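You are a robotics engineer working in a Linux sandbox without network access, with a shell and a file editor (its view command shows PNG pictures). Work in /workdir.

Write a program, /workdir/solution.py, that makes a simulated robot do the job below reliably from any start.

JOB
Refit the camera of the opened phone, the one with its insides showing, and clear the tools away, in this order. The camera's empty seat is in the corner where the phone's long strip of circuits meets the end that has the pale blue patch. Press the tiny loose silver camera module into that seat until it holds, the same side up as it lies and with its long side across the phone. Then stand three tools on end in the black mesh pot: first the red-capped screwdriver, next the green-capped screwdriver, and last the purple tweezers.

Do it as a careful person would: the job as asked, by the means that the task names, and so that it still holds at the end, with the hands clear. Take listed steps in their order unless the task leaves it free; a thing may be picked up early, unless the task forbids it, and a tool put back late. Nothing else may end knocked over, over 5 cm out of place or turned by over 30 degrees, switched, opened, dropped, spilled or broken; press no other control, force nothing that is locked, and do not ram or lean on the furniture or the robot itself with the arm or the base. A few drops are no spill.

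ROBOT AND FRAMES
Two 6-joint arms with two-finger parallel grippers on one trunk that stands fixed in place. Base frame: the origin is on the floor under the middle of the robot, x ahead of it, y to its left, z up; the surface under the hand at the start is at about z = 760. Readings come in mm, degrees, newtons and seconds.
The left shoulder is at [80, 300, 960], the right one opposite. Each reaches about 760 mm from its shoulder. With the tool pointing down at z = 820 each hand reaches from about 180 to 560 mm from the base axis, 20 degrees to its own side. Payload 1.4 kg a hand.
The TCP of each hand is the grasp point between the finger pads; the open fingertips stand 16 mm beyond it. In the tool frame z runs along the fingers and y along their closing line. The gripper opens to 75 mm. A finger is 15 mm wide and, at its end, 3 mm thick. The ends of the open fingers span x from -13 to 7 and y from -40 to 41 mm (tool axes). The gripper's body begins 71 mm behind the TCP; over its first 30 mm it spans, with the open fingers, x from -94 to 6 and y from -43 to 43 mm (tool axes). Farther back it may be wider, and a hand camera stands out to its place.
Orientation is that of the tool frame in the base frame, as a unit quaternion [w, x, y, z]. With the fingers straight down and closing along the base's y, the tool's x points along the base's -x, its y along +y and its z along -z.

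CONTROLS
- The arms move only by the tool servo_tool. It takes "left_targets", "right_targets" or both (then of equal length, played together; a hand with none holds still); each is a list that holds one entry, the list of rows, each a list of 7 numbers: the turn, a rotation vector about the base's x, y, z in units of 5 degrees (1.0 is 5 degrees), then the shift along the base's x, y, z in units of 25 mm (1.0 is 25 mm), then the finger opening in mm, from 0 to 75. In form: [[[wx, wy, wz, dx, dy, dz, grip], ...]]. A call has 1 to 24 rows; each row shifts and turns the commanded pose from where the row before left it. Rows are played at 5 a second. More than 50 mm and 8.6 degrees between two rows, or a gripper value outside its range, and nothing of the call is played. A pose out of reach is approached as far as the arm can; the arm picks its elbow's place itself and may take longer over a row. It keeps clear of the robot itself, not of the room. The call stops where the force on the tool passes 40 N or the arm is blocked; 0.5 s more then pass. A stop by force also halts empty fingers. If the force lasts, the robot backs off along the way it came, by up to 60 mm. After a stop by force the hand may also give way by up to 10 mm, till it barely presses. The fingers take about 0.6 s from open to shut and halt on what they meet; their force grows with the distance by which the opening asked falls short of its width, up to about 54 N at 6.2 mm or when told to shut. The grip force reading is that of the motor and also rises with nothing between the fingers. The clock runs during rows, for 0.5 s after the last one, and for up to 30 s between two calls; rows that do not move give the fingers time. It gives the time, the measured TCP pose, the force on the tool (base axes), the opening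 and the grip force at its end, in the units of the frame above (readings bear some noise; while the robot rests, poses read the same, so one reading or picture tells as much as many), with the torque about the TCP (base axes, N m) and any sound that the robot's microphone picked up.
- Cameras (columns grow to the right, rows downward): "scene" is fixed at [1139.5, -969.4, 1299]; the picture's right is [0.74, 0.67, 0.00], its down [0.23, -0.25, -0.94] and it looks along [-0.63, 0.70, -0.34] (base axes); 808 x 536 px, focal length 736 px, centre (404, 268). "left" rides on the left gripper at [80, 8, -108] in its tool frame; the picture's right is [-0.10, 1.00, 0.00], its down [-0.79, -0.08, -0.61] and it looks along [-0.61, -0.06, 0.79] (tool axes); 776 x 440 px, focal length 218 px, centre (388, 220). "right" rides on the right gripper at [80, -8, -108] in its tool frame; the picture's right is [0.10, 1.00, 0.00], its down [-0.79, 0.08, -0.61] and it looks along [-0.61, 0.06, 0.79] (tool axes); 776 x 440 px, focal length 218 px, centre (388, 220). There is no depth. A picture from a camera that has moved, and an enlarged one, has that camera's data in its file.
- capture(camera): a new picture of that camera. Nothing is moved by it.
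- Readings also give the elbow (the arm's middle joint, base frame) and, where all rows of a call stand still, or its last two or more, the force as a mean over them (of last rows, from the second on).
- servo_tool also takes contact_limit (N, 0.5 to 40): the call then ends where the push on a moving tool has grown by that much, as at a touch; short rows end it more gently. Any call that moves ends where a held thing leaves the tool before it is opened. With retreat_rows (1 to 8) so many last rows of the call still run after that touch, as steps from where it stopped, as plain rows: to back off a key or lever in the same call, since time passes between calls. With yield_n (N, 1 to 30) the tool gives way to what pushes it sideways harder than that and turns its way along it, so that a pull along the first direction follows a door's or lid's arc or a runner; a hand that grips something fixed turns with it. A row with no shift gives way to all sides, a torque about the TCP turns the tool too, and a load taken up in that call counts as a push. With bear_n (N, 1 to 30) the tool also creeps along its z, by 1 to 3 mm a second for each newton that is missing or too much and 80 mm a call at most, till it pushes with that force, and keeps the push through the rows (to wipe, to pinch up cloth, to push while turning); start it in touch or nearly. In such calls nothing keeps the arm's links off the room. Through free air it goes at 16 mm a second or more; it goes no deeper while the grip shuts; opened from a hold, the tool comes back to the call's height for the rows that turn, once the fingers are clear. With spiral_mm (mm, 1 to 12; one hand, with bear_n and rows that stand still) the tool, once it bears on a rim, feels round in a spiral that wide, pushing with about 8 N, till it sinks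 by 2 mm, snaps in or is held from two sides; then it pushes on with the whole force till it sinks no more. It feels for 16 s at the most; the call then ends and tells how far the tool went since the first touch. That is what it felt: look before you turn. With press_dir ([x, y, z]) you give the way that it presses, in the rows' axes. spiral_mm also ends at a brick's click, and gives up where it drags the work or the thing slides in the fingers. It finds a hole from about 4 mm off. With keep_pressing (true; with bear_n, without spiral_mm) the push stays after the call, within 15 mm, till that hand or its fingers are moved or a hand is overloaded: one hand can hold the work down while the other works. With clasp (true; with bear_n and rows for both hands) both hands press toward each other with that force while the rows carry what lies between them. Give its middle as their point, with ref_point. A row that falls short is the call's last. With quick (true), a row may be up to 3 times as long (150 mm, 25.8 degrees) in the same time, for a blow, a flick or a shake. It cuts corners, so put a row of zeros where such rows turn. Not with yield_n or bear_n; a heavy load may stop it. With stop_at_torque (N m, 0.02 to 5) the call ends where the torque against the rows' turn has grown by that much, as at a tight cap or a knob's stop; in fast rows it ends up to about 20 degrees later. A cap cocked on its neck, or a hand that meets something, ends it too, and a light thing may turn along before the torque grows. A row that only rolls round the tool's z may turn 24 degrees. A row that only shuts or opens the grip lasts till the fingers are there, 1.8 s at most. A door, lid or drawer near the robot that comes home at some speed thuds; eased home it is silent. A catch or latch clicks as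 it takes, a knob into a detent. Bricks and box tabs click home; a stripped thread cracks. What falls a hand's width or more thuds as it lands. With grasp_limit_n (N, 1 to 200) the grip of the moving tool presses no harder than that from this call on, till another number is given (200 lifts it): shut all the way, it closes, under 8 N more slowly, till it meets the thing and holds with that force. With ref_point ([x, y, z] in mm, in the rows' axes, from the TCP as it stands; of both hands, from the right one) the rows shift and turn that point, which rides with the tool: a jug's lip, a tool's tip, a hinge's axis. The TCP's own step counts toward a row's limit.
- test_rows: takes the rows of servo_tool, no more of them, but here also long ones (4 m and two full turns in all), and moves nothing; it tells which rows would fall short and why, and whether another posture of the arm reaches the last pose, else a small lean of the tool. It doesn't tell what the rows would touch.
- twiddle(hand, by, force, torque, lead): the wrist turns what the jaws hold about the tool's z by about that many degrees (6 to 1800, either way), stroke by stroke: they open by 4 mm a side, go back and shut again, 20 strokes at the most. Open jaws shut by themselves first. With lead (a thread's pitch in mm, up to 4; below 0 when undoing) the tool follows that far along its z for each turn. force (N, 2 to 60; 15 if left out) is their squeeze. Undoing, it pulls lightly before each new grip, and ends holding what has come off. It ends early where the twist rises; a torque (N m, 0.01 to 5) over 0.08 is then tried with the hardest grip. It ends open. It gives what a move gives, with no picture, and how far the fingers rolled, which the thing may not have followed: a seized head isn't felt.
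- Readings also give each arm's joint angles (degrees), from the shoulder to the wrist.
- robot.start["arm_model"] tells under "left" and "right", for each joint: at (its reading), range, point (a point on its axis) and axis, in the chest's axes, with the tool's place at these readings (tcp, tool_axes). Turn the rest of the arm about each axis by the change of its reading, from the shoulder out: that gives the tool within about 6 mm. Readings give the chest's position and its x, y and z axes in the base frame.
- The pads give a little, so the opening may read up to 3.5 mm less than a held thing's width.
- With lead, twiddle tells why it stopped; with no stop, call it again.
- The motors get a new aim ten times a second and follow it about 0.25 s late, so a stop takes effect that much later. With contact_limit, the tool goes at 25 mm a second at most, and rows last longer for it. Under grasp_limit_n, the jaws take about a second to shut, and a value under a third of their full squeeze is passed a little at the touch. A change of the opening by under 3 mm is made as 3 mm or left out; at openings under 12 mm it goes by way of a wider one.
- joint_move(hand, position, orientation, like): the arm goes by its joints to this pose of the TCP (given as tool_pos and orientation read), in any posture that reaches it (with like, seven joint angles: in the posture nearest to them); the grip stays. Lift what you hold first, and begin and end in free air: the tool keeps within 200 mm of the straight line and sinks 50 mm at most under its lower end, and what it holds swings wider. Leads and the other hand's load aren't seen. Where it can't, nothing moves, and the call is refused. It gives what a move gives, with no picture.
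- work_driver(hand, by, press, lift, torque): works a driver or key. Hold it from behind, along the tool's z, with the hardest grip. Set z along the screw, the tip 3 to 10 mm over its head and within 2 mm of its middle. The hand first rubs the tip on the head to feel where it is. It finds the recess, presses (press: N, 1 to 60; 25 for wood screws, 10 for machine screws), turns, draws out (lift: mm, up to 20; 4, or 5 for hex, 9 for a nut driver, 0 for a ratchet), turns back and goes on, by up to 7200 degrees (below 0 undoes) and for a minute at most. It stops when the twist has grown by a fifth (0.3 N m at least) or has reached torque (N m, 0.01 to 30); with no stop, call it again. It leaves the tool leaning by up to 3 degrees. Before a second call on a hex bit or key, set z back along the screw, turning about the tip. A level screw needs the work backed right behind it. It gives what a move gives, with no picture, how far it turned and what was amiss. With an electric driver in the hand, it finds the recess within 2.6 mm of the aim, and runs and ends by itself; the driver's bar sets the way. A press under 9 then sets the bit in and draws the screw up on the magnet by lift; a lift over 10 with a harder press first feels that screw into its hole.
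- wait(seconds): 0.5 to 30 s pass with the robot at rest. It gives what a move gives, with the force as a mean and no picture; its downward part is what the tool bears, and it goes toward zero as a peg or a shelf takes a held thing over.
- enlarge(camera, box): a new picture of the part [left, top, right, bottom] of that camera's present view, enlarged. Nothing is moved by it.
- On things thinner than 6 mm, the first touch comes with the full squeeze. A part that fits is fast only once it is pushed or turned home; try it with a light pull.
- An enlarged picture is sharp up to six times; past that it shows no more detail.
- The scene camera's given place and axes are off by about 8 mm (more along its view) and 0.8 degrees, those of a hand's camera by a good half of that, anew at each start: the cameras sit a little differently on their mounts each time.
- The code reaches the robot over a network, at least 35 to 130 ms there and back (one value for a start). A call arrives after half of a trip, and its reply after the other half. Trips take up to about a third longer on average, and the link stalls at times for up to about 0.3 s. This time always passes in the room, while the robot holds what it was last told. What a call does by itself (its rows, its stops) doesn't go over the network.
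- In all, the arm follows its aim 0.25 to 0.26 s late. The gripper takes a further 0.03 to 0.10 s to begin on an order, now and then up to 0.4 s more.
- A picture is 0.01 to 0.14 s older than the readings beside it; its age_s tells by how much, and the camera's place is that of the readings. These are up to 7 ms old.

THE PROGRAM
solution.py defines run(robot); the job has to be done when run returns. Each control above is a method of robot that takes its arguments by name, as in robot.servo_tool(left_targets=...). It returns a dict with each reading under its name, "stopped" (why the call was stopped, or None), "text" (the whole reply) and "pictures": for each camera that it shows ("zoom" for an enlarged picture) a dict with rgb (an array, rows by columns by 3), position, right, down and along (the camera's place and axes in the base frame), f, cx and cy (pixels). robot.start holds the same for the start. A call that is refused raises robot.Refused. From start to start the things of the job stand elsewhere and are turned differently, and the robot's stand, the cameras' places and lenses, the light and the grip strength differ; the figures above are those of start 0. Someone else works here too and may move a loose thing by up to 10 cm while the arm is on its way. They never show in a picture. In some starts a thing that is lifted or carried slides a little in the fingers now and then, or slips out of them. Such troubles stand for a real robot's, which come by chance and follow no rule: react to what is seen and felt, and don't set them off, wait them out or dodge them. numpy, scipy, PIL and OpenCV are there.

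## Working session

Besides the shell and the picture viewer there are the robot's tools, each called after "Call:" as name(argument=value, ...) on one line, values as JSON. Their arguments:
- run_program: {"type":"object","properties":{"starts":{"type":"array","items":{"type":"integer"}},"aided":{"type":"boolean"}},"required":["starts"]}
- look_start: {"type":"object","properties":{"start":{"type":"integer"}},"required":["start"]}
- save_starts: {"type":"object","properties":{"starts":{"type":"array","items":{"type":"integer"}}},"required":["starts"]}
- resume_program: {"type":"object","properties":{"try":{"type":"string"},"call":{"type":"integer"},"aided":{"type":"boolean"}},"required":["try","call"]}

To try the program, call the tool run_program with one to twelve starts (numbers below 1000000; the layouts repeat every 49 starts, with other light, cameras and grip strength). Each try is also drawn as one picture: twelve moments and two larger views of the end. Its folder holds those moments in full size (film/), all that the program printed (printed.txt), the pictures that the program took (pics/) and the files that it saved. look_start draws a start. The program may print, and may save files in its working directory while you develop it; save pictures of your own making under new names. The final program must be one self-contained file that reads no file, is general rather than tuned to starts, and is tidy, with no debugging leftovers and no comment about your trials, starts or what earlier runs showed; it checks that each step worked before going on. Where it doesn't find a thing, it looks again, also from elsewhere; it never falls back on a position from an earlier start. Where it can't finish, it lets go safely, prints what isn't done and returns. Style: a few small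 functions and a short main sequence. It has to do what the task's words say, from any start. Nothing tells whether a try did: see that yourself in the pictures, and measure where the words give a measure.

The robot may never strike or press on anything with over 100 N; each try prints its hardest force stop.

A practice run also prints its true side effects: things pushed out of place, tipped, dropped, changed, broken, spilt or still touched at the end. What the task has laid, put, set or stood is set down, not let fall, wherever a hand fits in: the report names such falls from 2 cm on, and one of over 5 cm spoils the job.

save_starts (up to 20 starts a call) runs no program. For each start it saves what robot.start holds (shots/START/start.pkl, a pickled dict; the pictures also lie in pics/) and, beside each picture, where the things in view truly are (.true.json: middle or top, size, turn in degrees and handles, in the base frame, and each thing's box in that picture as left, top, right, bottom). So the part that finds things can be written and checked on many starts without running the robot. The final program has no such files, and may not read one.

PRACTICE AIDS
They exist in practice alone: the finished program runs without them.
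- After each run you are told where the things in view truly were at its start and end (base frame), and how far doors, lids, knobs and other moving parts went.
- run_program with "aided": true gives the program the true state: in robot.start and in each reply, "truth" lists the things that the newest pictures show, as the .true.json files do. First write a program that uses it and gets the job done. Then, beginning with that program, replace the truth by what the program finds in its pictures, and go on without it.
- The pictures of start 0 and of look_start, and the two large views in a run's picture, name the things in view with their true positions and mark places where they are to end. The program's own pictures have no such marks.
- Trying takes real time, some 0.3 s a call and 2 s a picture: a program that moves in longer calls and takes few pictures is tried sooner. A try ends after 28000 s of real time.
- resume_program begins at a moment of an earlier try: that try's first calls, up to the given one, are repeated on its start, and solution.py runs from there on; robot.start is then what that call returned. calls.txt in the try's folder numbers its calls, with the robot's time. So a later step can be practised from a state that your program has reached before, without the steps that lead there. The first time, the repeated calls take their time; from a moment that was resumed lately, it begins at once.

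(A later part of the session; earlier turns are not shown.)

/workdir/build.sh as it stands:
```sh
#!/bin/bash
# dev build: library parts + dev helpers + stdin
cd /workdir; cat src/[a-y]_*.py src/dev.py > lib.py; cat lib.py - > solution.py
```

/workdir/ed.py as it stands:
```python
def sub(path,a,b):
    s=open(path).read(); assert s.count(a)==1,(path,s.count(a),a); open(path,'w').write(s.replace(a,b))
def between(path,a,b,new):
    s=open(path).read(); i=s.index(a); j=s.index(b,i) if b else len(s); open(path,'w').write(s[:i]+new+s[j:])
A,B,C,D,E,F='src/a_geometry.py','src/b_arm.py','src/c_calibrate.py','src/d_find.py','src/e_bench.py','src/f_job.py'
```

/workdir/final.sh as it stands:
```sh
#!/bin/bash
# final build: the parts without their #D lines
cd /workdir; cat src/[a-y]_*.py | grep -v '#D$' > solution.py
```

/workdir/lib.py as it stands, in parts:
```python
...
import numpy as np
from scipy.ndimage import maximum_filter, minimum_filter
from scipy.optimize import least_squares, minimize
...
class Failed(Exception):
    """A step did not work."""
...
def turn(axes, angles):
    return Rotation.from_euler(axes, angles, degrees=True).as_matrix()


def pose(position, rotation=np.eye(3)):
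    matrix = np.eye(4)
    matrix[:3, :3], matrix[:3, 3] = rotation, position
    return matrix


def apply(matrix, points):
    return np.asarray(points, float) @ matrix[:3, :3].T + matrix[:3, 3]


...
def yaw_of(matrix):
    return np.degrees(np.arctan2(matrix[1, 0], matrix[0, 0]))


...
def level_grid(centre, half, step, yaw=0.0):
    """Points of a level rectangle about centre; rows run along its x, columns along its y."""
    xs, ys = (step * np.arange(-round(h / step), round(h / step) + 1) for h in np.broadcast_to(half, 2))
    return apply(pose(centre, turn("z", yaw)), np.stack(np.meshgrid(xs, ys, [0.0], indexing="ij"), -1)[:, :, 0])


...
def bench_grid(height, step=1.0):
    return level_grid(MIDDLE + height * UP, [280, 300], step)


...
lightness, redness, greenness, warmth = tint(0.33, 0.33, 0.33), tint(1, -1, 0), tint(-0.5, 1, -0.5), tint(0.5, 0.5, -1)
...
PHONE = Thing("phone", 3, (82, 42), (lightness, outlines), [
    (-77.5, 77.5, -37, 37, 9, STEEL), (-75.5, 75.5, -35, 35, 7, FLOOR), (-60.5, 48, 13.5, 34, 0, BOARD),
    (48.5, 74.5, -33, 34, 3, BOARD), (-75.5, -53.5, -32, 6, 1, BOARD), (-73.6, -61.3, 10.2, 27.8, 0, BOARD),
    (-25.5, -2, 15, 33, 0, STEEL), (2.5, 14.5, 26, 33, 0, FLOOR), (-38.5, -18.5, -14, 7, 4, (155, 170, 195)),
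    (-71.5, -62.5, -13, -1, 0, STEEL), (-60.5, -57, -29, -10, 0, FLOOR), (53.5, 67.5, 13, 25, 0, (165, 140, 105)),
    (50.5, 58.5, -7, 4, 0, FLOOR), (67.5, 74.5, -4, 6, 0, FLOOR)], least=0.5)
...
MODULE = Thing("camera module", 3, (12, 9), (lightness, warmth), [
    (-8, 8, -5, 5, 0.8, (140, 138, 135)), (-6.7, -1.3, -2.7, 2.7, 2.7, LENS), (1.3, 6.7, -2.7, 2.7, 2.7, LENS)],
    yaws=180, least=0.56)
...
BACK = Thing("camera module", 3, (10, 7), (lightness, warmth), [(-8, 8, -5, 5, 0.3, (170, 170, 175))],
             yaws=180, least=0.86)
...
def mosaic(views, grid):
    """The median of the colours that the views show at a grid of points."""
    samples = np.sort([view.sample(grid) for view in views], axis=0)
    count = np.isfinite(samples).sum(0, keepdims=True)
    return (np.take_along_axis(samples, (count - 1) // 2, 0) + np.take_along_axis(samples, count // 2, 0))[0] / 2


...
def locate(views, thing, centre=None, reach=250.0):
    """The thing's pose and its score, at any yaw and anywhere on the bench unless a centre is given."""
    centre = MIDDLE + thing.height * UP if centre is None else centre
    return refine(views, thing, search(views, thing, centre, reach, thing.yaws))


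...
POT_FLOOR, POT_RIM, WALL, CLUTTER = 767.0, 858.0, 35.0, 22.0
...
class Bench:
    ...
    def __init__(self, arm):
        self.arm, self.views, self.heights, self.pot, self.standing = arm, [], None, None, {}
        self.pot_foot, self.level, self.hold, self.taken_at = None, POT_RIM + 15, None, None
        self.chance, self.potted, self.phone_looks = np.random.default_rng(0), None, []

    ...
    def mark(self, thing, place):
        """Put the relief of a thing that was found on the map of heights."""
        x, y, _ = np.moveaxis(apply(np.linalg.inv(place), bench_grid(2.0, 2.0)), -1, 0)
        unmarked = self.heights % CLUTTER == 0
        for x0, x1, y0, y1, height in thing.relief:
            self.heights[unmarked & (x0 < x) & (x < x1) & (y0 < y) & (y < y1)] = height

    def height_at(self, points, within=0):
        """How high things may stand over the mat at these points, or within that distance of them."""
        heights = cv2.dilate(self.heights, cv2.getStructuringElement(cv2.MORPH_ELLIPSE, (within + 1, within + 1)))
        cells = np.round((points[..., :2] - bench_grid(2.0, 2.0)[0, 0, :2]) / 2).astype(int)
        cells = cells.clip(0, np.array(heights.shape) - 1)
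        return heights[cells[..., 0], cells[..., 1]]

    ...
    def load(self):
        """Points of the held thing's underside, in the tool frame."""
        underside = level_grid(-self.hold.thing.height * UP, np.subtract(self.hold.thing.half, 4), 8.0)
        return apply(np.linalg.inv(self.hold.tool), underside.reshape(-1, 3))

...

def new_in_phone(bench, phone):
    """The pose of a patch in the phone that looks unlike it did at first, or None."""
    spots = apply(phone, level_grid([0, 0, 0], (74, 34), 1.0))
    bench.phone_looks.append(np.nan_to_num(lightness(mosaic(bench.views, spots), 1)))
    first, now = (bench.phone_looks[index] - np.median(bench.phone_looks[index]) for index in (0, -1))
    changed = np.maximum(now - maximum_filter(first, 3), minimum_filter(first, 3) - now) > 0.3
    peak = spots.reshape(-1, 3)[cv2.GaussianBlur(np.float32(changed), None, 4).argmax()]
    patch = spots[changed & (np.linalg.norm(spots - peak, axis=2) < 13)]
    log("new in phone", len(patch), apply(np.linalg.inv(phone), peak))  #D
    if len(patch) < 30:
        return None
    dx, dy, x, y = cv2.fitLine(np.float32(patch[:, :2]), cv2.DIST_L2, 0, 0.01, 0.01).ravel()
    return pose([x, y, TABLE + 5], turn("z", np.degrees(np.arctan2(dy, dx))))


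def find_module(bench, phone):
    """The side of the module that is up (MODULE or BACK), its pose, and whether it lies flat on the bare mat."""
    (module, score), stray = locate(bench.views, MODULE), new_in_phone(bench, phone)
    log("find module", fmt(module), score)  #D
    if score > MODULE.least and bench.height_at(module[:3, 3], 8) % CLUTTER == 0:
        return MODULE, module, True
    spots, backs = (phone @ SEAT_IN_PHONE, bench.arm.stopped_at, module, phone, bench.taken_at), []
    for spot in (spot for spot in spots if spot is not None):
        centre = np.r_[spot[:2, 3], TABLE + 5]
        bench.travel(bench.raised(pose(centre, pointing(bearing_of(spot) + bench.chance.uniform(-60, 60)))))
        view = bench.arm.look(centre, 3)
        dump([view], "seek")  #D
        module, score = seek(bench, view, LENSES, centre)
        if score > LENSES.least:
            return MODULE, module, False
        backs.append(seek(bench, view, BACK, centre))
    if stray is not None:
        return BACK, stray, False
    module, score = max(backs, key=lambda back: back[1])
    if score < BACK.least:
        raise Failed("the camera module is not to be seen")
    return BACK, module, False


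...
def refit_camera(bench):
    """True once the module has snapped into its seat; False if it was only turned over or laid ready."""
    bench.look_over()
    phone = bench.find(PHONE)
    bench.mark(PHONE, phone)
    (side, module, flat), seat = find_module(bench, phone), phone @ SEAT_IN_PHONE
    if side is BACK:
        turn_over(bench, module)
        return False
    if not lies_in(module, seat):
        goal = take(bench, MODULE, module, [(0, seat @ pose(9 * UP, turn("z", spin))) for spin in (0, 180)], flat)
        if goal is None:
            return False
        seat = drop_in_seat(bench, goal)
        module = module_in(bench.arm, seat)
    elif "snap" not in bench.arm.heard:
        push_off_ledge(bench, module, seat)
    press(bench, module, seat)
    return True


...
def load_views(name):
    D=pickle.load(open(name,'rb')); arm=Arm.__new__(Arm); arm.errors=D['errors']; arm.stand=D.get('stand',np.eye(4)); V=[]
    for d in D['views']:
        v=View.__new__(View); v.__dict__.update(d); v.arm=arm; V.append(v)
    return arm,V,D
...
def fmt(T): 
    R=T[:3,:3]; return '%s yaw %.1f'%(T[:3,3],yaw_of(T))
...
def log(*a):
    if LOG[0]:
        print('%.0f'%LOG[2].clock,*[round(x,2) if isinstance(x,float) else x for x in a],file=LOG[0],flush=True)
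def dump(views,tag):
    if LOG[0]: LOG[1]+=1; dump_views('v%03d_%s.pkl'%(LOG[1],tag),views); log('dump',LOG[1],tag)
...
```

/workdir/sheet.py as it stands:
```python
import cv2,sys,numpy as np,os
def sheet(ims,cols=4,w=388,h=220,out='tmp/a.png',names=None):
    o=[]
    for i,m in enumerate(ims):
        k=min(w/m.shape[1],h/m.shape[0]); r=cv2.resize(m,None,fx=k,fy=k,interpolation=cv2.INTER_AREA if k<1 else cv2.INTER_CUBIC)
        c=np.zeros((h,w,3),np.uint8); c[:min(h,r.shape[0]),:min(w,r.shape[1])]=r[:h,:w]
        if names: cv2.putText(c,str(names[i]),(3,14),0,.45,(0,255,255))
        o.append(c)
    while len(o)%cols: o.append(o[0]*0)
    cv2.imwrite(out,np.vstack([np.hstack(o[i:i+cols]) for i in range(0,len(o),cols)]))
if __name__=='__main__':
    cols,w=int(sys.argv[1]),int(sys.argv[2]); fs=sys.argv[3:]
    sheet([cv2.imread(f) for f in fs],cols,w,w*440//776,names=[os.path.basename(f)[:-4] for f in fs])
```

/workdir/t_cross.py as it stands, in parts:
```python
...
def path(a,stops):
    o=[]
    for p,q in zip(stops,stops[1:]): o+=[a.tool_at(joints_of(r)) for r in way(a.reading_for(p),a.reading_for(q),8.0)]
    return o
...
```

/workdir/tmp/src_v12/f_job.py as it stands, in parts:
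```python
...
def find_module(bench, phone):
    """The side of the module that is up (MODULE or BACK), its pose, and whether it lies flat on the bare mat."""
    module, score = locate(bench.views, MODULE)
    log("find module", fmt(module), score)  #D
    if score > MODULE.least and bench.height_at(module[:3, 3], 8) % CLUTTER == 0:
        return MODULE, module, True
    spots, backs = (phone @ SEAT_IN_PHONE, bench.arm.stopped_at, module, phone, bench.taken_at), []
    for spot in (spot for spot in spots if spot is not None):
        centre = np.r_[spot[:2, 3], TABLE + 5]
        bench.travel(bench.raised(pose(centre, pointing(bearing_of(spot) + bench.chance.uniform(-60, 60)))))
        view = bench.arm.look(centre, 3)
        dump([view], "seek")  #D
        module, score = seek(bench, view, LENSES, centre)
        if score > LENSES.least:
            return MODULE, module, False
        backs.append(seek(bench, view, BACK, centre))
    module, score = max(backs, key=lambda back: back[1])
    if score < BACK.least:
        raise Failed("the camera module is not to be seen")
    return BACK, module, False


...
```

Call:
run_program(starts=[3,46,220])

```text
start 3: the program ran to its end; ended at 688 s after 519 calls; force stops 0; side effects: none; picture: runs/061_start3/film.png
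truly, at the start (base frame, mm): opened phone middle [477.0, -140.0, 763.0], turned 21.0 degrees; red-capped screwdriver middle [528.0, -267.0, 766.0], turned 87.0 degrees; pen pot middle [666.0, -122.0, 809.0], turned 70.0 degrees; green-capped screwdriver middle [532.0, -310.0, 766.0], turned 87.0 degrees; purple tweezers middle [653.0, -313.0, 766.0], turned 39.0 degrees; steel pry card middle [513.0, -310.0, 760.0], turned -138.0 degrees; heating plate switch middle [513.0, -418.0, 780.0], turned to -11.0 degrees (shut -11.0, open 11.0); opened phone side key middle [426.0, -119.0, 764.0], slid to -0.0 (shut 0.0, open 1.0); green swivel cap middle [593.0, -302.0, 770.0], turned to -2.9 degrees (shut 0.0, open 360.0); red swivel cap middle [589.0, -259.0, 770.0], turned to -2.9 degrees (shut 0.0, open 360.0); steel tweezers leg middle [598.0, -329.0, 763.0], turned to -0.0 degrees (shut 0.0, open 1.0); steel tweezers middle [593.0, -325.0, 763.0], turned -154.0 degrees; camera module middle [590.0, -170.0, 761.0], turned -82.0 degrees; purple tweezers leg middle [649.0, -313.0, 766.0], turned to -0.0 degrees (shut 0.0, open 1.0); heating plate dial middle [514.0, -541.0, 788.0], turned to 0.0 degrees (shut 0.0, open 240.0); used phone battery middle [450.0, -555.0, 762.0], turned -94.0 degrees
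truly, at the end (base frame, mm): opened phone middle [478.0, -141.0, 763.0], turned 21.0 degrees; red-capped screwdriver middle [529.0, -291.0, 766.0], turned 89.0 degrees; pen pot middle [666.0, -122.0, 809.0], turned 70.0 degrees; green-capped screwdriver middle [532.0, -313.0, 766.0], turned 79.0 degrees; purple tweezers middle [652.0, -313.0, 766.0], turned 39.0 degrees; steel pry card middle [513.0, -310.0, 760.0], turned -138.0 degrees; heating plate switch middle [513.0, -418.0, 780.0], turned to -11.0 degrees (shut -11.0, open 11.0); camera module middle [435.0, -149.0, 764.0], turned -51.0 degrees; red swivel cap middle [588.0, -274.0, 770.0], turned to -1106.3 degrees (shut 0.0, open 360.0); opened phone side key middle [427.0, -120.0, 764.0], slid to -0.0 (shut 0.0, open 1.0); green swivel cap middle [594.0, -314.0, 770.0], turned to 57.4 degrees (shut 0.0, open 360.0); steel tweezers leg middle [599.0, -330.0, 763.0], turned to -0.0 degrees (shut 0.0, open 1.0); steel tweezers middle [594.0, -326.0, 763.0], turned -154.0 degrees; white phone middle [556.0, 79.0, 765.0], turned -85.0 degrees; yellowed phone case middle [556.0, 79.0, 765.0], turned -85.0 degrees; heating plate dial middle [514.0, -541.0, 788.0], turned to 0.0 degrees (shut 0.0, open 240.0)
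truly, parts that move: heating plate switch turns from -11 (shut) to 11 (open) degrees: -11 at the start, -11 to -11 on the way, -11 at the end; opened phone side key slides from 0 (shut) to 1 (open) mm: -0 at the start, -0 to -0 on the way, -0 at the end; green swivel cap turns from 0 (shut) to 360 (open) degrees: -2.9 at the start, -2.9 to 57.5 on the way, 57.4 at the end; red swivel cap turns from 0 (shut) to 360 (open) degrees: -2.9 at the start, -1106.4 to -2.9 on the way, -1106.3 at the end; steel tweezers leg turns from 0 (shut) to 1 (open) degrees: -0 at the start, -0 to -0 on the way, -0 at the end; purple tweezers leg turns from 0 (shut) to 1 (open) degrees: -0 at the start, -0 to -0 on the way, -0 at the end; heating plate dial turns from 0 (shut) to 240 (open) degrees: 0 at the start, 0 to 0 on the way, 0 at the end; white phone side key slides from 0 (shut) to 1 (open) mm: -0 at the start, -0 to -0 on the way, -0 at the end

start 46: the program ran to its end; ended at 839 s after 599 calls; force stops 0; side effects: none; picture: runs/061_start46/film.png
truly, at the start (base frame, mm): opened phone middle [283.0, -155.0, 763.0], turned 97.0 degrees; red-capped screwdriver middle [378.0, -267.0, 766.0], turned 87.0 degrees; pen pot middle [527.0, -158.0, 809.0], turned -126.0 degrees; green-capped screwdriver middle [382.0, -310.0, 766.0], turned 87.0 degrees; purple tweezers middle [503.0, -313.0, 766.0], turned 39.0 degrees; green swivel cap middle [443.0, -302.0, 770.0], turned to -2.9 degrees (shut 0.0, open 360.0); steel pry card middle [363.0, -310.0, 760.0], turned -138.0 degrees; red swivel cap middle [439.0, -259.0, 770.0], turned to -2.9 degrees (shut 0.0, open 360.0); steel tweezers leg middle [448.0, -329.0, 763.0], turned to -0.0 degrees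 (shut 0.0, open 1.0); steel tweezers middle [443.0, -325.0, 763.0], turned -154.0 degrees; purple tweezers leg middle [499.0, -313.0, 766.0], turned to -0.0 degrees (shut 0.0, open 1.0); heating plate switch middle [363.0, -418.0, 780.0], turned to -11.0 degrees (shut -11.0, open 11.0); tape roll middle [516.0, -370.0, 770.0], turned -160.0 degrees; camera module middle [440.0, -170.0, 761.0], turned -82.0 degrees; bubble wrap middle [532.0, -366.0, 761.0], its own corners [[483.0, -314.0, 761.0], [477.0, -410.0, 761.0], [581.0, -418.0, 761.0], [587.0, -322.0, 761.0]], 100% lying open; screen heating plate middle [461.0, -494.0, 771.0], turned -93.0 degrees
truly, at the end (base frame, mm): opened phone middle [283.0, -154.0, 763.0], turned 97.0 degrees; red-capped screwdriver middle [378.0, -267.0, 766.0], turned 87.0 degrees; pen pot middle [561.0, -98.0, 809.0], turned -126.0 degrees; green-capped screwdriver middle [382.0, -310.0, 766.0], turned 87.0 degrees; purple tweezers middle [503.0, -313.0, 766.0], turned 39.0 degrees; steel pry card middle [363.0, -310.0, 760.0], turned -138.0 degrees; green swivel cap middle [443.0, -302.0, 770.0], turned to -2.9 degrees (shut 0.0, open 360.0); red swivel cap middle [439.0, -259.0, 770.0], turned to -3.0 degrees (shut 0.0, open 360.0); steel tweezers leg middle [448.0, -329.0, 763.0], turned to -0.0 degrees (shut 0.0, open 1.0); steel tweezers middle [443.0, -325.0, 763.0], turned -154.0 degrees; heating plate switch middle [363.0, -418.0, 780.0], turned to -11.0 degrees (shut -11.0, open 11.0); purple tweezers leg middle [499.0, -313.0, 766.0], turned to -0.0 degrees (shut 0.0, open 1.0); tape roll middle [516.0, -370.0, 770.0], turned -160.0 degrees; opened phone side key middle [250.0, -199.0, 764.0], slid to -0.0 (shut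 0.0, open 1.0); white phone middle [406.0, 79.0, 765.0], turned -85.0 degrees; yellowed phone case middle [406.0, 79.0, 765.0], turned -85.0 degrees
truly, parts that move: green swivel cap turns from 0 (shut) to 360 (open) degrees: -2.9 at the start, -2.9 to -2.9 on the way, -2.9 at the end; red swivel cap turns from 0 (shut) to 360 (open) degrees: -2.9 at the start, -3 to -2.9 on the way, -3 at the end; steel tweezers leg turns from 0 (shut) to 1 (open) degrees: -0 at the start, -0 to -0 on the way, -0 at the end; purple tweezers leg turns from 0 (shut) to 1 (open) degrees: -0 at the start, -0 to -0 on the way, -0 at the end; heating plate switch turns from -11 (shut) to 11 (open) degrees: -11 at the start, -11 to -11 on the way, -11 at the end; heating plate dial turns from 0 (shut) to 240 (open) degrees: 0 at the start, 0 to 0 on the way, 0 at the end; opened phone side key slides from 0 (shut) to 1 (open) mm: -0 at the start, -0 to -0 on the way, -0 at the end; cracked black phone side key slides from 0 (shut) to 1 (open) mm: -0 at the start, -0 to -0 on the way, -0 at the end
Trying again: stopped in row 2 (right hand): the held thing left the tool

start 220: the program ran to its end; ended at 803 s after 523 calls; force stops 0; side effects: rear camera tipped; picture: runs/061_start220/film.png
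truly, at the start (base frame, mm): opened phone middle [308.0, -159.0, 763.0], turned 81.0 degrees; red-capped screwdriver middle [378.0, -267.0, 766.0], turned 87.0 degrees; pen pot middle [549.0, -168.0, 809.0], turned -143.0 degrees; green-capped screwdriver middle [382.0, -310.0, 766.0], turned 87.0 degrees; purple tweezers middle [503.0, -313.0, 766.0], turned 39.0 degrees; green swivel cap middle [443.0, -302.0, 770.0], turned to -2.9 degrees (shut 0.0, open 360.0); red swivel cap middle [439.0, -259.0, 770.0], turned to -2.9 degrees (shut 0.0, open 360.0); steel pry card middle [363.0, -310.0, 760.0], turned -138.0 degrees; steel tweezers leg middle [448.0, -329.0, 763.0], turned to -0.0 degrees (shut 0.0, open 1.0); steel tweezers middle [443.0, -325.0, 763.0], turned -154.0 degrees; purple tweezers leg middle [499.0, -313.0, 766.0], turned to -0.0 degrees (shut 0.0, open 1.0); heating plate switch middle [363.0, -418.0, 780.0], turned to -11.0 degrees (shut -11.0, open 11.0); tape roll middle [516.0, -370.0, 770.0], turned -160.0 degrees; camera module middle [440.0, -170.0, 761.0], turned -82.0 degrees; bubble wrap middle [532.0, -366.0, 761.0], its own corners [[483.0, -314.0, 761.0], [477.0, -410.0, 761.0], [581.0, -418.0, 761.0], [587.0, -322.0, 761.0]], 100% lying open; screen heating plate middle [461.0, -494.0, 771.0], turned -93.0 degrees
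truly, at the end (base frame, mm): opened phone middle [308.0, -157.0, 763.0], turned 81.0 degrees; red-capped screwdriver middle [378.0, -267.0, 766.0], turned 87.0 degrees; pen pot middle [549.0, -168.0, 809.0], turned -143.0 degrees; green-capped screwdriver middle [382.0, -310.0, 766.0], turned 87.0 degrees; purple tweezers middle [503.0, -313.0, 766.0], turned 39.0 degrees; green swivel cap middle [443.0, -302.0, 770.0], turned to -2.9 degrees (shut 0.0, open 360.0); steel pry card middle [363.0, -310.0, 760.0], turned -138.0 degrees; red swivel cap middle [439.0, -259.0, 770.0], turned to -3.0 degrees (shut 0.0, open 360.0); steel tweezers leg middle [448.0, -329.0, 763.0], turned to -0.0 degrees (shut 0.0, open 1.0); steel tweezers middle [443.0, -325.0, 763.0], turned -154.0 degrees; heating plate switch middle [363.0, -418.0, 780.0], turned to -11.0 degrees (shut -11.0, open 11.0); purple tweezers leg middle [499.0, -313.0, 766.0], turned to -0.0 degrees (shut 0.0, open 1.0); camera module middle [408.0, -199.0, 761.0], turned -81.0 degrees; tape roll middle [516.0, -370.0, 770.0], turned -160.0 degrees; opened phone side key middle [264.0, -190.0, 764.0], slid to -0.0 (shut 0.0, open 1.0); bubble wrap middle [532.0, -366.0, 761.0], its own corners [[483.0, -314.0, 761.0], [477.0, -410.0, 761.0], [581.0, -418.0, 761.0], [587.0, -322.0, 761.0]], 100% lying open
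truly, parts that move: green swivel cap turns from 0 (shut) to 360 (open) degrees: -2.9 at the start, -2.9 to -2.9 on the way, -2.9 at the end; red swivel cap turns from 0 (shut) to 360 (open) degrees: -2.9 at the start, -3 to -2.9 on the way, -3 at the end; steel tweezers leg turns from 0 (shut) to 1 (open) degrees: -0 at the start, -0 to -0 on the way, -0 at the end; purple tweezers leg turns from 0 (shut) to 1 (open) degrees: -0 at the start, -0 to -0 on the way, -0 at the end; heating plate switch turns from -11 (shut) to 11 (open) degrees: -11 at the start, -11 to -11 on the way, -11 at the end; heating plate dial turns from 0 (shut) to 240 (open) degrees: 0 at the start, 0 to 0 on the way, 0 at the end; opened phone side key slides from 0 (shut) to 1 (open) mm: -0 at the start, -0 to -0 on the way, -0 at the end; cracked black phone side key slides from 0 (shut) to 1 (open) mm: -0 at the start, -0 to -0 on the way, -0 at the end
```

```bash
cd /workdir && ./final.sh; for s in 3 46 220; do echo == $s; grep -E "FOUND|RELEASED|RECOVERED|TROUBLE|FLIPPED|new in phone|shut|tipped" runs/061_start$s/log.txt | grep -v dump | cut -c1-140; done
```

```text
== 3
87 new in phone 0 [-74. -34.   0.]
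114 shut [2.17 1.07 0.28] 9.9
159 shut [ 2.18  0.3  -0.03] 16.1
183 tipped [np.float64(0.7497720911552694), np.float64(0.7394081893063971)]
183 FLIPPED
208 new in phone 2 [36. 34.  0.]
208 FOUND False [ -44.79 -111.89    0.  ] yaw 149.9 False
228 shut [ 1.89 -1.18  0.37] 0.0
232 TROUBLE the fingers missed the camera module
251 new in phone 2 [55.  5.  0.]
251 FOUND False [ -47.75 -115.33    0.  ] yaw -16.4 False
269 shut [ 3.71 -2.34  0.72] 0.4
273 TROUBLE the fingers missed the camera module
292 new in phone 0 [-74. -34.   0.]
292 FOUND False [ -49.33 -116.08    0.  ] yaw -12.9 False
311 shut [0.39 0.03 0.13] 9.5
324 RELEASED [-18.46 -24.89   0.  ] yaw -36.9
346 new in phone 144 [-19. -25.   0.]
352 FOUND False [-18.45 -25.73   1.5 ] yaw -20.2 True
372 shut [ 3.66  1.29 -0.46] 0.0
376 TROUBLE the fingers missed the camera module
398 new in phone 196 [-19. -25.   0.]
405 FOUND False [-19.32 -24.63   1.5 ] yaw -19.3 True
422 shut [3.09 1.05 0.35] 16.0
438 RECOVERED
462 new in phone 10 [-74.  18.   0.]
462 FOUND False [ -14.66 -108.75    0.  ] yaw -19.9 False
487 shut [ 4.13  0.74 -0.08] 16.0
501 RELEASED [-60.81   2.17   0.  ] yaw -128.3
521 new in phone 8 [-63.  -1.   0.]
530 FOUND False [-62.27   2.59   4.21] yaw 51.8 True
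551 shut [3.69 1.3  0.41] 0.0
554 TROUBLE the fingers missed the camera module
574 new in phone 23 [-53.   9.   0.]
583 FOUND False [-57.46   7.12   3.34] yaw 49.1 True
600 shut [1.13 1.05 0.4 ] 16.0
619 RECOVERED
640 new in phone 13 [-74.  18.   0.]
640 FOUND False [  7.5  -89.28   0.  ] yaw -11.1 False
664 shut [2.49 0.71 0.04] 16.0
683 RELEASED [-43.98  11.56   0.  ] yaw -158.6
== 46
88 new in phone 0 [-74. -34.   0.]
115 shut [ 3.19  0.74 -0.07] 16.1
155 shut [ 2.54  0.12 -0.02] 15.9
158 TROUBLE stopped in row 2 (right hand): the held thing left the tool [] [ 398.5  -223.47  783.74] yaw -83.1 0.0
185 new in phone 0 [-74. -34.   0.]
209 shut [ 4.    0.6  -0.19] 16.2
249 shut [ 2.72  0.5  -0.12] 15.8
269 tipped [np.float64(0.6993604798655227), np.float64(0.8141039502216563)]
269 FLIPPED
295 new in phone 0 [-74. -34.   0.]
295 FOUND False [-73.31 -88.1    0.  ] yaw -90.6 False
316 shut [ 2.99  1.07 -0.34] 16.1
328 RELEASED [-48.85   5.52   0.  ] yaw -93.8
350 new in phone 125 [-48.   6.   0.]
359 FOUND False [-47.68   6.32   1.7 ] yaw -97.7 True
380 shut [ 0.01 -0.83  0.39] 9.9
398 RECOVERED
418 new in phone 5 [37. 34.  0.]
418 FOUND False [ -66.02 -100.2     0.  ] yaw -96.8 False
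440 shut [ 2.87  0.51 -0.05] 16.1
452 RELEASED [-53.79  21.13   0.  ] yaw -55.7
475 new in phone 70 [-51.  20.   0.]
483 FOUND False [-54.43  20.6    4.14] yaw -53.6 True
502 shut [-0.56  0.23 -0.32] 16.1
518 RECOVERED
543 new in phone 15 [-67.  34.   0.]
543 FOUND False [-63.16 -89.99   0.  ] yaw -93.6 False
564 shut [1.96 0.48 0.07] 16.1
581 RELEASED [-44.89 -18.59   0.  ] yaw 109.5
605 new in phone 146 [-45. -18.   0.]
614 FOUND False [-46.53 -17.34   1.5 ] yaw -69.7 True
635 shut [-0.09  0.06 -0.19] 16.1
650 RECOVERED
673 new in phone 32 [-65.  34.   0.]
673 FOUND False [-62.81 -88.18   0.  ] yaw -87.4 False
696 shut [ 0.81  0.15 -0.42] 16.1
711 RELEASED [-10.66  20.86   0.  ] yaw 150.1
733 new in phone 47 [-8. 22.  0.]
741 FOUND False [-10.25  22.4    4.5 ] yaw -29.3 True
761 shut [3.09 2.56 3.45] 16.1
778 RECOVERED
801 new in phone 0 [-74. -34.   0.]
801 FOUND False [-66.75 -85.3    0.  ] yaw -89.0 False
819 shut [ 0.03 -0.25 -0.1 ] 9.4
833 RELEASED [-11.29  24.79   0.  ] yaw -26.1
== 220
89 new in phone 0 [-74. -34.   0.]
117 shut [ 2.32  1.24 -0.33] 15.9
158 shut [ 3.32 -0.26  0.02] 15.9
180 tipped [np.float64(0.5689392114121494), np.float64(0.5138283179480043)]
206 shut [3.7  0.21 0.21] 15.9
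230 tipped [np.float64(0.4072002580424517), np.float64(0.9671518505158457)]
230 FLIPPED
255 new in phone 23 [-74.  19.   0.]
283 FOUND True [-24.12 -90.43   0.  ] yaw 87.5 False
299 shut [ 3.03  0.53 -0.18] 15.9
316 RELEASED [-38.28 -20.99   0.  ] yaw -30.7
337 new in phone 13 [-57.  34.   0.]
364 TROUBLE the camera module is not to be seen
386 new in phone 146 [-74.  34.   0.]
413 FOUND True [-68.7  28.7   2. ] yaw -135.0 True
436 shut [ 2.64 -0.17  0.91] 0.0
439 TROUBLE the fingers missed the camera module
461 new in phone 126 [-40. -21.   0.]
492 FOUND True [-39.78 -20.73   2.  ] yaw -17.0 True
515 shut [0.41 1.29 0.23] 16.2
532 RECOVERED
557 new in phone 0 [-74. -34.   0.]
586 TROUBLE the camera module is not to be seen
607 new in phone 6 [-74.  22.   0.]
639 TROUBLE the camera module is not to be seen
666 new in phone 2 [-74.  20.   0.]
694 TROUBLE the camera module is not to be seen
717 new in phone 187 [-64.  34.   0.]
746 FOUND True [-63.29  30.42   2.  ] yaw 2.2 True
746 TROUBLE the hand has no room to move the camera module
769 new in phone 51 [-25.   1.   0.]
798 FOUND True [-24.88   1.35   2.  ] yaw -31.6 True
798 TROUBLE the hand has no room to move the camera module
```

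```bash
cd /workdir && ./build.sh </dev/null; ./final.sh; cat > t_chg2.py <<'E'
from lib import *
from sheet import sheet
import glob
G=level_grid([0,0,0],(78,38),1.0)
def pics(r):
    out=[]
    for f in sorted(glob.glob('runs/%s/*_over.pkl'%r)):
        arm,V,D=load_views(f); ph,s=locate(V,PHONE); out.append((V,ph))
    return out
if __name__=='__main__':
    P=pics(sys.argv[1]); ims=[]
    L=[np.nan_to_num(lightness(mosaic(V,apply(ph,G)),1)) for V,ph in P]; L=[l-np.median(l) for l in L]
    for (V,ph),l in zip(P,L):
        print(fmt(ph))
        c=np.maximum(l-maximum_filter(L[0],3),minimum_filter(L[0],3)-l)
        ims+=[np.uint8(np.nan_to_num(x))[...,::-1].transpose(1,0,2) for x in (mosaic(V,apply(ph,G)),np.dstack([(c*400).clip(0,255)]*3))]
    sheet([np.ascontiguousarray(i) for i in ims],4,392,192)
E
python t_chg2.py 061_start220
```

```text
[ 300.16 -156.58  763.  ] yaw 82.1
[ 299.91 -156.84  763.  ] yaw 82.0
[ 300.53 -157.13  763.  ] yaw 81.9
[ 299.69 -157.44  763.  ] yaw 82.0
[ 300.15 -153.28  763.  ] yaw 81.3
[ 300.04 -154.9   763.  ] yaw 81.1
[ 300.13 -154.73  763.  ] yaw 81.2
[ 300.14 -154.61  763.  ] yaw 81.1
[ 299.9  -154.85  763.  ] yaw 81.1
[ 299.69 -155.    763.  ] yaw 81.1
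```

View /workdir/tmp/a.png

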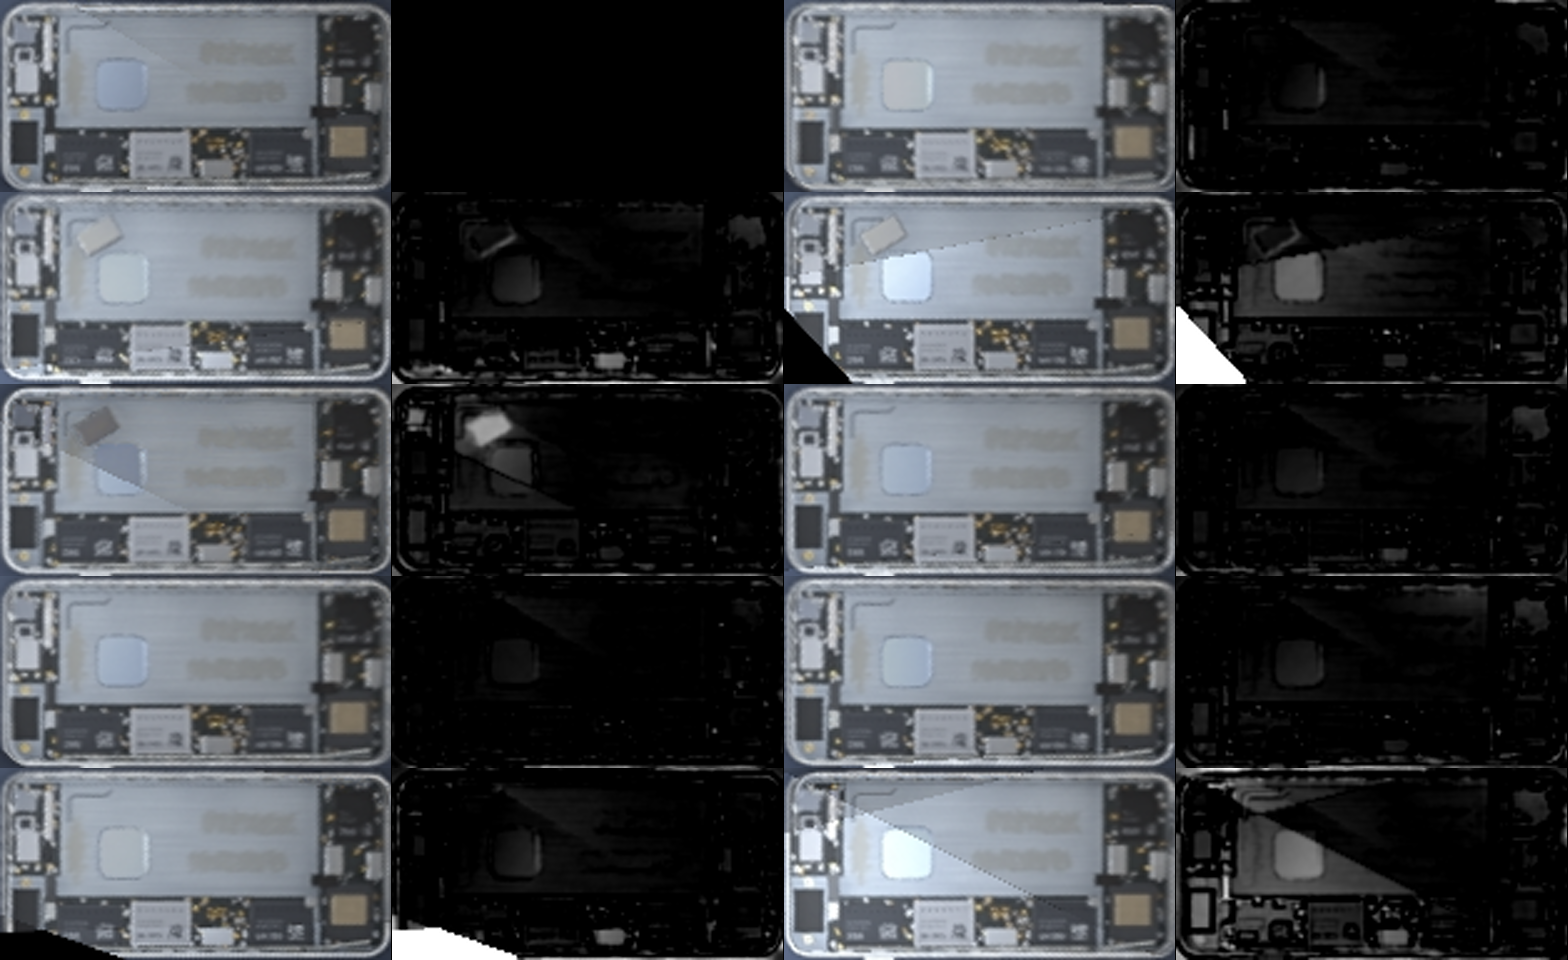

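```bash
cd /workdir && cat > t_chg3.py <<'E'
from lib import *
from sheet import sheet
import glob,os
G=level_grid([0,0,0],(74,33),1.0)
if not os.path.exists('tmp/chg.pkl'):
    R={}
    for r in ['061_start220','061_start46','061_start3','060_start357','026_start241','024_start211','024_start213','031_start255','026_start234','025_start226','025_start229','032_start294','031_start267','031_start268','031_start273']:
        R[r]=[]
        for f in sorted(glob.glob('runs/%s/*_over.pkl'%r))[:11]:
            arm,V,D=load_views(f); ph,s=locate(V,PHONE); R[r].append(mosaic(V,apply(ph,G)))
    pickle.dump(R,open('tmp/chg.pkl','wb'))
R=pickle.load(open('tmp/chg.pkl','rb')); R['060_start357']=R['060_start357'][::-1]
def ch(a,b,cue):
    a,b=cue(a,1),cue(b,1); b=b-np.nanmedian(b-a)
    return np.nan_to_num(np.maximum(b-maximum_filter(a,3),minimum_filter(a,3)-b)+0*a).clip(0)
if __name__=='__main__':
    ims=[]
    for r,L in R.items():
        o=[]
        for k,b in enumerate(L[1:],1):
            l,w=ch(L[0],b,lightness),ch(L[0],b,warmth)
            changed=(l>0.4)|(w>0.08); changed[34:58,18:42]=0
            peak=G.reshape(-1,3)[cv2.GaussianBlur(np.float32(changed),None,4).argmax()]
            n=(changed&(np.linalg.norm(G-peak,axis=2)<13)).sum(); o.append('%d@%d,%d'%(n,*peak[:2]) if n>15 else '.')
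            if r in('061_start220','060_start357'): ims+=[np.uint8(np.nan_to_num(x))[...,::-1].transpose(1,0,2) for x in (b,np.dstack([(l*400).clip(0,255)]*3),np.dstack([(w*1500).clip(0,255)]*3))]
        print(r,*o)
    sheet([np.ascontiguousarray(i) for i in ims],6,260,120)
E
python t_chg3.py
```

```text
061_start220 . 16@-41,-19 32@-41,-20 80@-40,-21 . . . . .
061_start46 21@66,2 . 76@-48,5 . 68@-51,20 . 104@-45,-18 . 33@-7,21 .
061_start3 . . . 87@-19,-25 126@-18,-25 . . 32@-53,11 16@5,20
060_start357 . 71@-51,-22
026_start241 114@-49,24 . 58@-69,18 68@-69,18 61@-69,18 54@-70,18 55@-70,18 53@-70,18 57@-70,19 54@-70,18
024_start211 .
024_start213 16@-63,-33
031_start255 . . 77@-66,18 77@-67,18 89@-67,18 91@-67,18 71@-66,18 78@-66,19 67@-66,18 84@-66,18
026_start234 . 35@-52,22 88@-50,19 . 102@-74,17 116@-74,18 68@-74,19 96@-74,18 144@-74,18 74@-74,17
025_start226 . 73@-66,20 77@-66,19 78@-66,20 73@-66,20 84@-66,20 72@-66,20 81@-66,20 67@-66,19
025_start229 . 109@-74,17 130@-74,18 68@-73,17 81@-74,16 89@-74,16 82@-74,16 123@-74,18 101@-74,17
032_start294 . . . . . . . . . .
031_start267 . 62@-67,20 72@-67,20 67@-67,20 72@-67,20 83@-67,20 75@-67,20 71@-67,20
031_start268 . 78@-66,18 70@-66,19 71@-66,19 94@-66,19 90@-67,19 63@-66,20 79@-66,18 72@-66,19 89@-67,19
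031_start273 . 102@-74,16 80@-67,18 68@-69,17 18@-67,19 53@-68,19 58@-71,18
```

View /workdir/tmp/a.png

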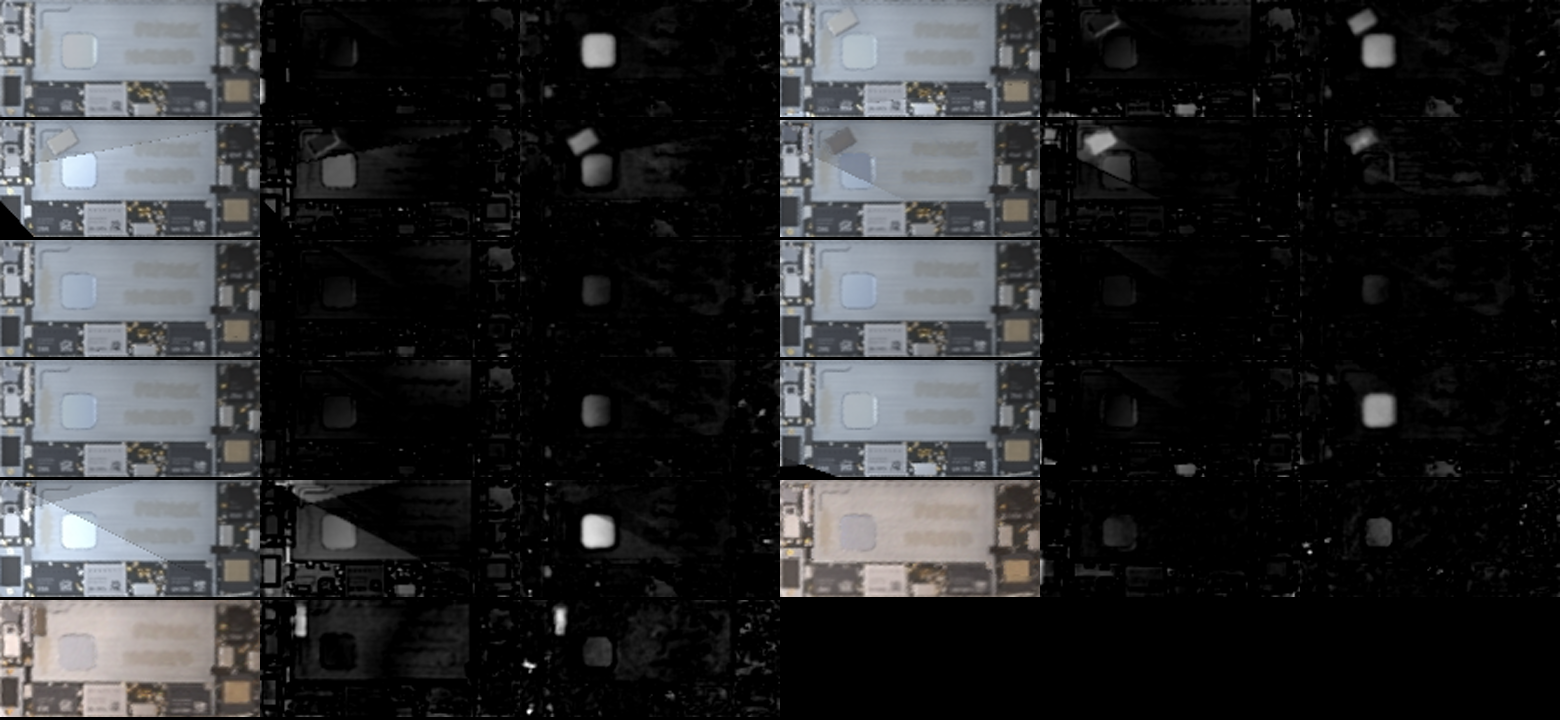

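```bash
cd /workdir && python - <<'E'
from ed import *
sub(A,'from scipy.ndimage import maximum_filter, minimum_filter','from scipy.ndimage import maximum_filter')
sub(E,'self.chance, self.potted, self.phone_looks = np.random.default_rng(0), None, []','self.chance, self.potted, self.bare_phone = np.random.default_rng(0), None, None')
between(F,'def new_in_phone','def find_module','''def new_in_phone(bench, phone):
    """The pose of what lies in the phone and wasn't there at first; the shiny blue patch is left out."""
    spots, change = level_grid([0, 0, 0], (74, 33), 1.0), 0.0
    pictures = [mosaic(views, apply(place, spots)) for views, place in (bench.bare_phone, (bench.views, phone))]
    for cue, weight in ((lightness, 2.5), (warmth, 14)):
        first, now = (cue(picture, 1) for picture in pictures)
        now -= np.nanmedian(now - first)
        change += weight * np.abs(now - now.clip(cv2.erode(first, None), cv2.dilate(first, None)))
    changed = (change > 1) & (np.abs(spots - [-28.5, -3.5, 0]).max(2) > 12)
    peak = spots.reshape(-1, 3)[cv2.GaussianBlur(np.float32(changed), None, 4).argmax()]
    patch = spots[changed & (np.linalg.norm(spots - peak, axis=2) < 13)]
    log("new in phone", len(patch), peak)  #D
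    if len(patch) < 50:
        raise Failed("the camera module is not to be seen")
    dx, dy, x, y = cv2.fitLine(np.float32(patch[:, :2]), cv2.DIST_L2, 0, 0.01, 0.01).ravel()
    return phone @ pose([x, y, 2], turn("z", np.degrees(np.arctan2(dy, dx))))


''')
sub(F,'(module, score), stray = locate(bench.views, MODULE), new_in_phone(bench, phone)','module, score = locate(bench.views, MODULE)')
sub(F,'''    if stray is not None:
        return BACK, stray, False
    module, score = max(backs, key=lambda back: back[1])
    if score < BACK.least:
        raise Failed("the camera module is not to be seen")
    return BACK, module, False
''','''    module, score = max(backs, key=lambda back: back[1])
    if score < BACK.least or bench.height_at(module[:3, 3]) % CLUTTER > 1:
        module = new_in_phone(bench, phone)
    return BACK, module, False
''')
sub(F,'''    bench.mark(PHONE, phone)
''','''    bench.mark(PHONE, phone)
    bench.bare_phone = bench.bare_phone or (bench.views, phone)
''')
E
./build.sh </dev/null; ./final.sh; cat > t_chg4.py <<'E'
from lib import *
import lib,glob
class B: pass
lib.log=lambda *a: print('%d@%d,%d'%(a[1],*a[2][:2]),end='')
for r in ['061_start220','061_start46','061_start3','060_start357','024_start211','024_start213','032_start294','035_start294','034_start294','040_start3','040_start31','040_start222']:
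    fs=sorted(glob.glob('runs/%s/*_over.pkl'%r))[:12]
    if r[:3]=='060': fs=fs[::-1]
    b=B(); b.bare_phone=None; print(r,end=': ')
    for f in fs:
        arm,V,D=load_views(f); ph,s=locate(V,PHONE); b.views=V
        if b.bare_phone is None: b.bare_phone=(V,ph); continue
        try: m=np.linalg.inv(ph)@new_in_phone(b,ph); print('[%.0f,%.0f y%.0f]'%(*m[:2,3],yaw_of(m)),end=' ')
        except Failed: print(end=' ')
    print()
E
python t_chg4.py
```

```text
061_start220: 21@-74,20 90@-39,-20[-39,-20 y-15] 115@-38,-21[-38,-21 y-22] 155@-40,-21[-39,-21 y-22] 1@65,33 6@-74,22 4@64,-4 32@9,33 11@-58,-33 
061_start46: 25@66,2 2@-74,16 122@-48,6[-48,6 y74] 14@66,2 108@-51,20[-52,20 y-56] 4@-68,33 142@-44,-19[-45,-19 y-75] 2@74,-33 42@-7,21 11@55,33 
061_start3: 3@-31,33 18@63,26 6@3,14 119@-18,-25[-18,-25 y-18] 179@-18,-25[-18,-25 y-21] 14@64,26 42@-63,9 89@-54,10[-55,9 y54] 23@63,25 
060_start357: 12@-74,6 103@-51,-22[-51,-21 y-88] 
024_start211: 3@74,14 
024_start213: 20@58,27 
032_start294: 4@-68,33 8@-59,1 8@-58,26 6@-58,-1 0@-74,-33 3@-40,33 0@-74,-33 0@-74,-33 3@-74,-25 0@-74,-33 3@-60,-2 
035_start294: 13@-57,28 76@-68,19[-68,17 y79] 70@-68,19[-68,18 y74] 71@-69,19[-68,19 y87] 76@-68,19[-67,18 y79] 71@-69,18[-69,17 y80] 73@-68,20[-68,18 y63] 140@-66,21[-65,22 y61] 141@-66,21[-66,21 y80] 113@-66,21[-66,21 y86] 126@-66,21[-66,21 y86] 
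034_start294: 11@-59,3 11@-56,27 0@-74,-33 
040_start3: 8@54,-18 7@53,-18 4@55,-18 
040_start31: 17@-62,-33 10@-74,-33 8@59,-33 
040_start222: 6@74,13 1@-68,33 0@-74,-33 1@-30,27 
```

```bash
cd /workdir; sed -n '/^10[0-9] turn over/,/^324 /p' runs/061_start3/log.txt | grep -v "settle\|step \|in pot\|foot seen\|bared\|dump" | cut -c1-150; python sheet.py 4 388 $(ls runs/061_start3/pics/*_zoom.png | head -8)
```

```text
(no output)
```

View /workdir/tmp/a.png

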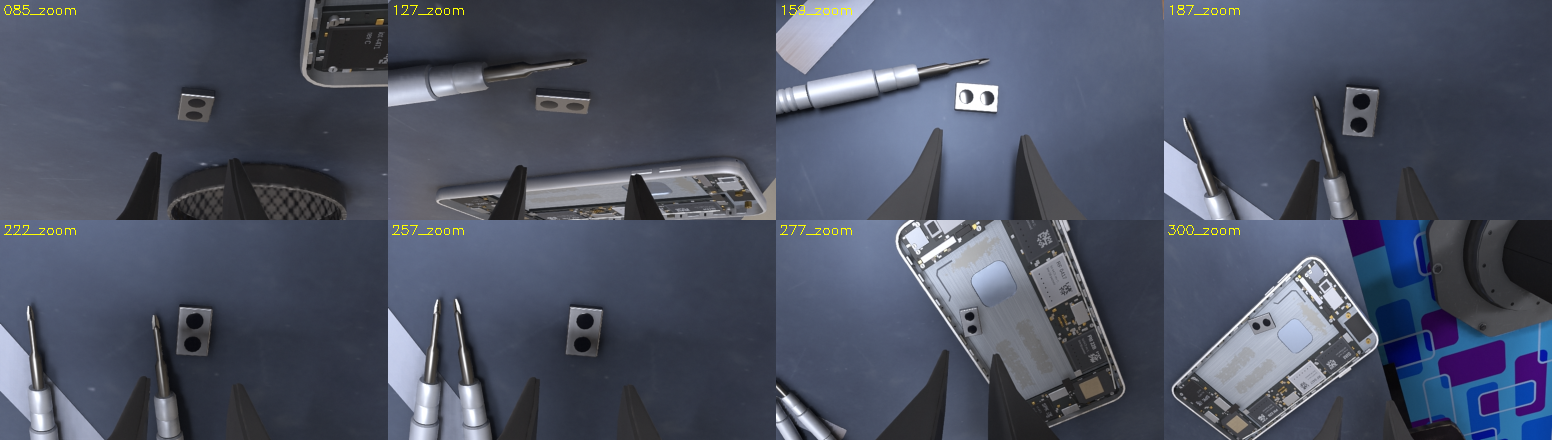

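```bash
cd /workdir && cat > t_tipmap.py <<'E'
from lib import *
from sheet import sheet
import glob
ims=[]
for r in sys.argv[1:]:
    arm,V,D=load_views(sorted(glob.glob('runs/%s/*_over.pkl'%r))[0])
    seen=mosaic(V,bench_grid(2.0,2.0))
    cues=[cue(seen,2) for cue in (lightness,redness,warmth)]
    light,red,warm=(c-np.nanmedian(c[40:-40,50:-50]) for c in cues)
    edges=cv2.morphologyEx(np.nan_to_num(light),cv2.MORPH_GRADIENT,np.ones((3,3)))>0.25
    raw=np.uint8(~((np.hypot(red,warm)<0.11)&(light<0.55))|edges)
    for x in (np.uint8(np.nan_to_num(seen))[...,::-1],np.dstack([raw*255]*3),np.dstack([cv2.medianBlur(raw,5)*255]*3),np.dstack([cv2.medianBlur(raw,3)*255]*3)):
        ims.append(np.ascontiguousarray(x[20:240,80:260][::-1,::-1]))
sheet(ims,8,190,232)
E
python t_tipmap.py 061_start3 061_start46 061_start220 060_start357 031_start255 031_start267 032_start299 032_start300; grep "turn over" runs/061_start3/log.txt
```

```text
87 turn over [-10.55   0.    14.47] yaw 180.0 (-6, 36, 10, 18) at [ 460. -240.  763.] yaw -10.8
```

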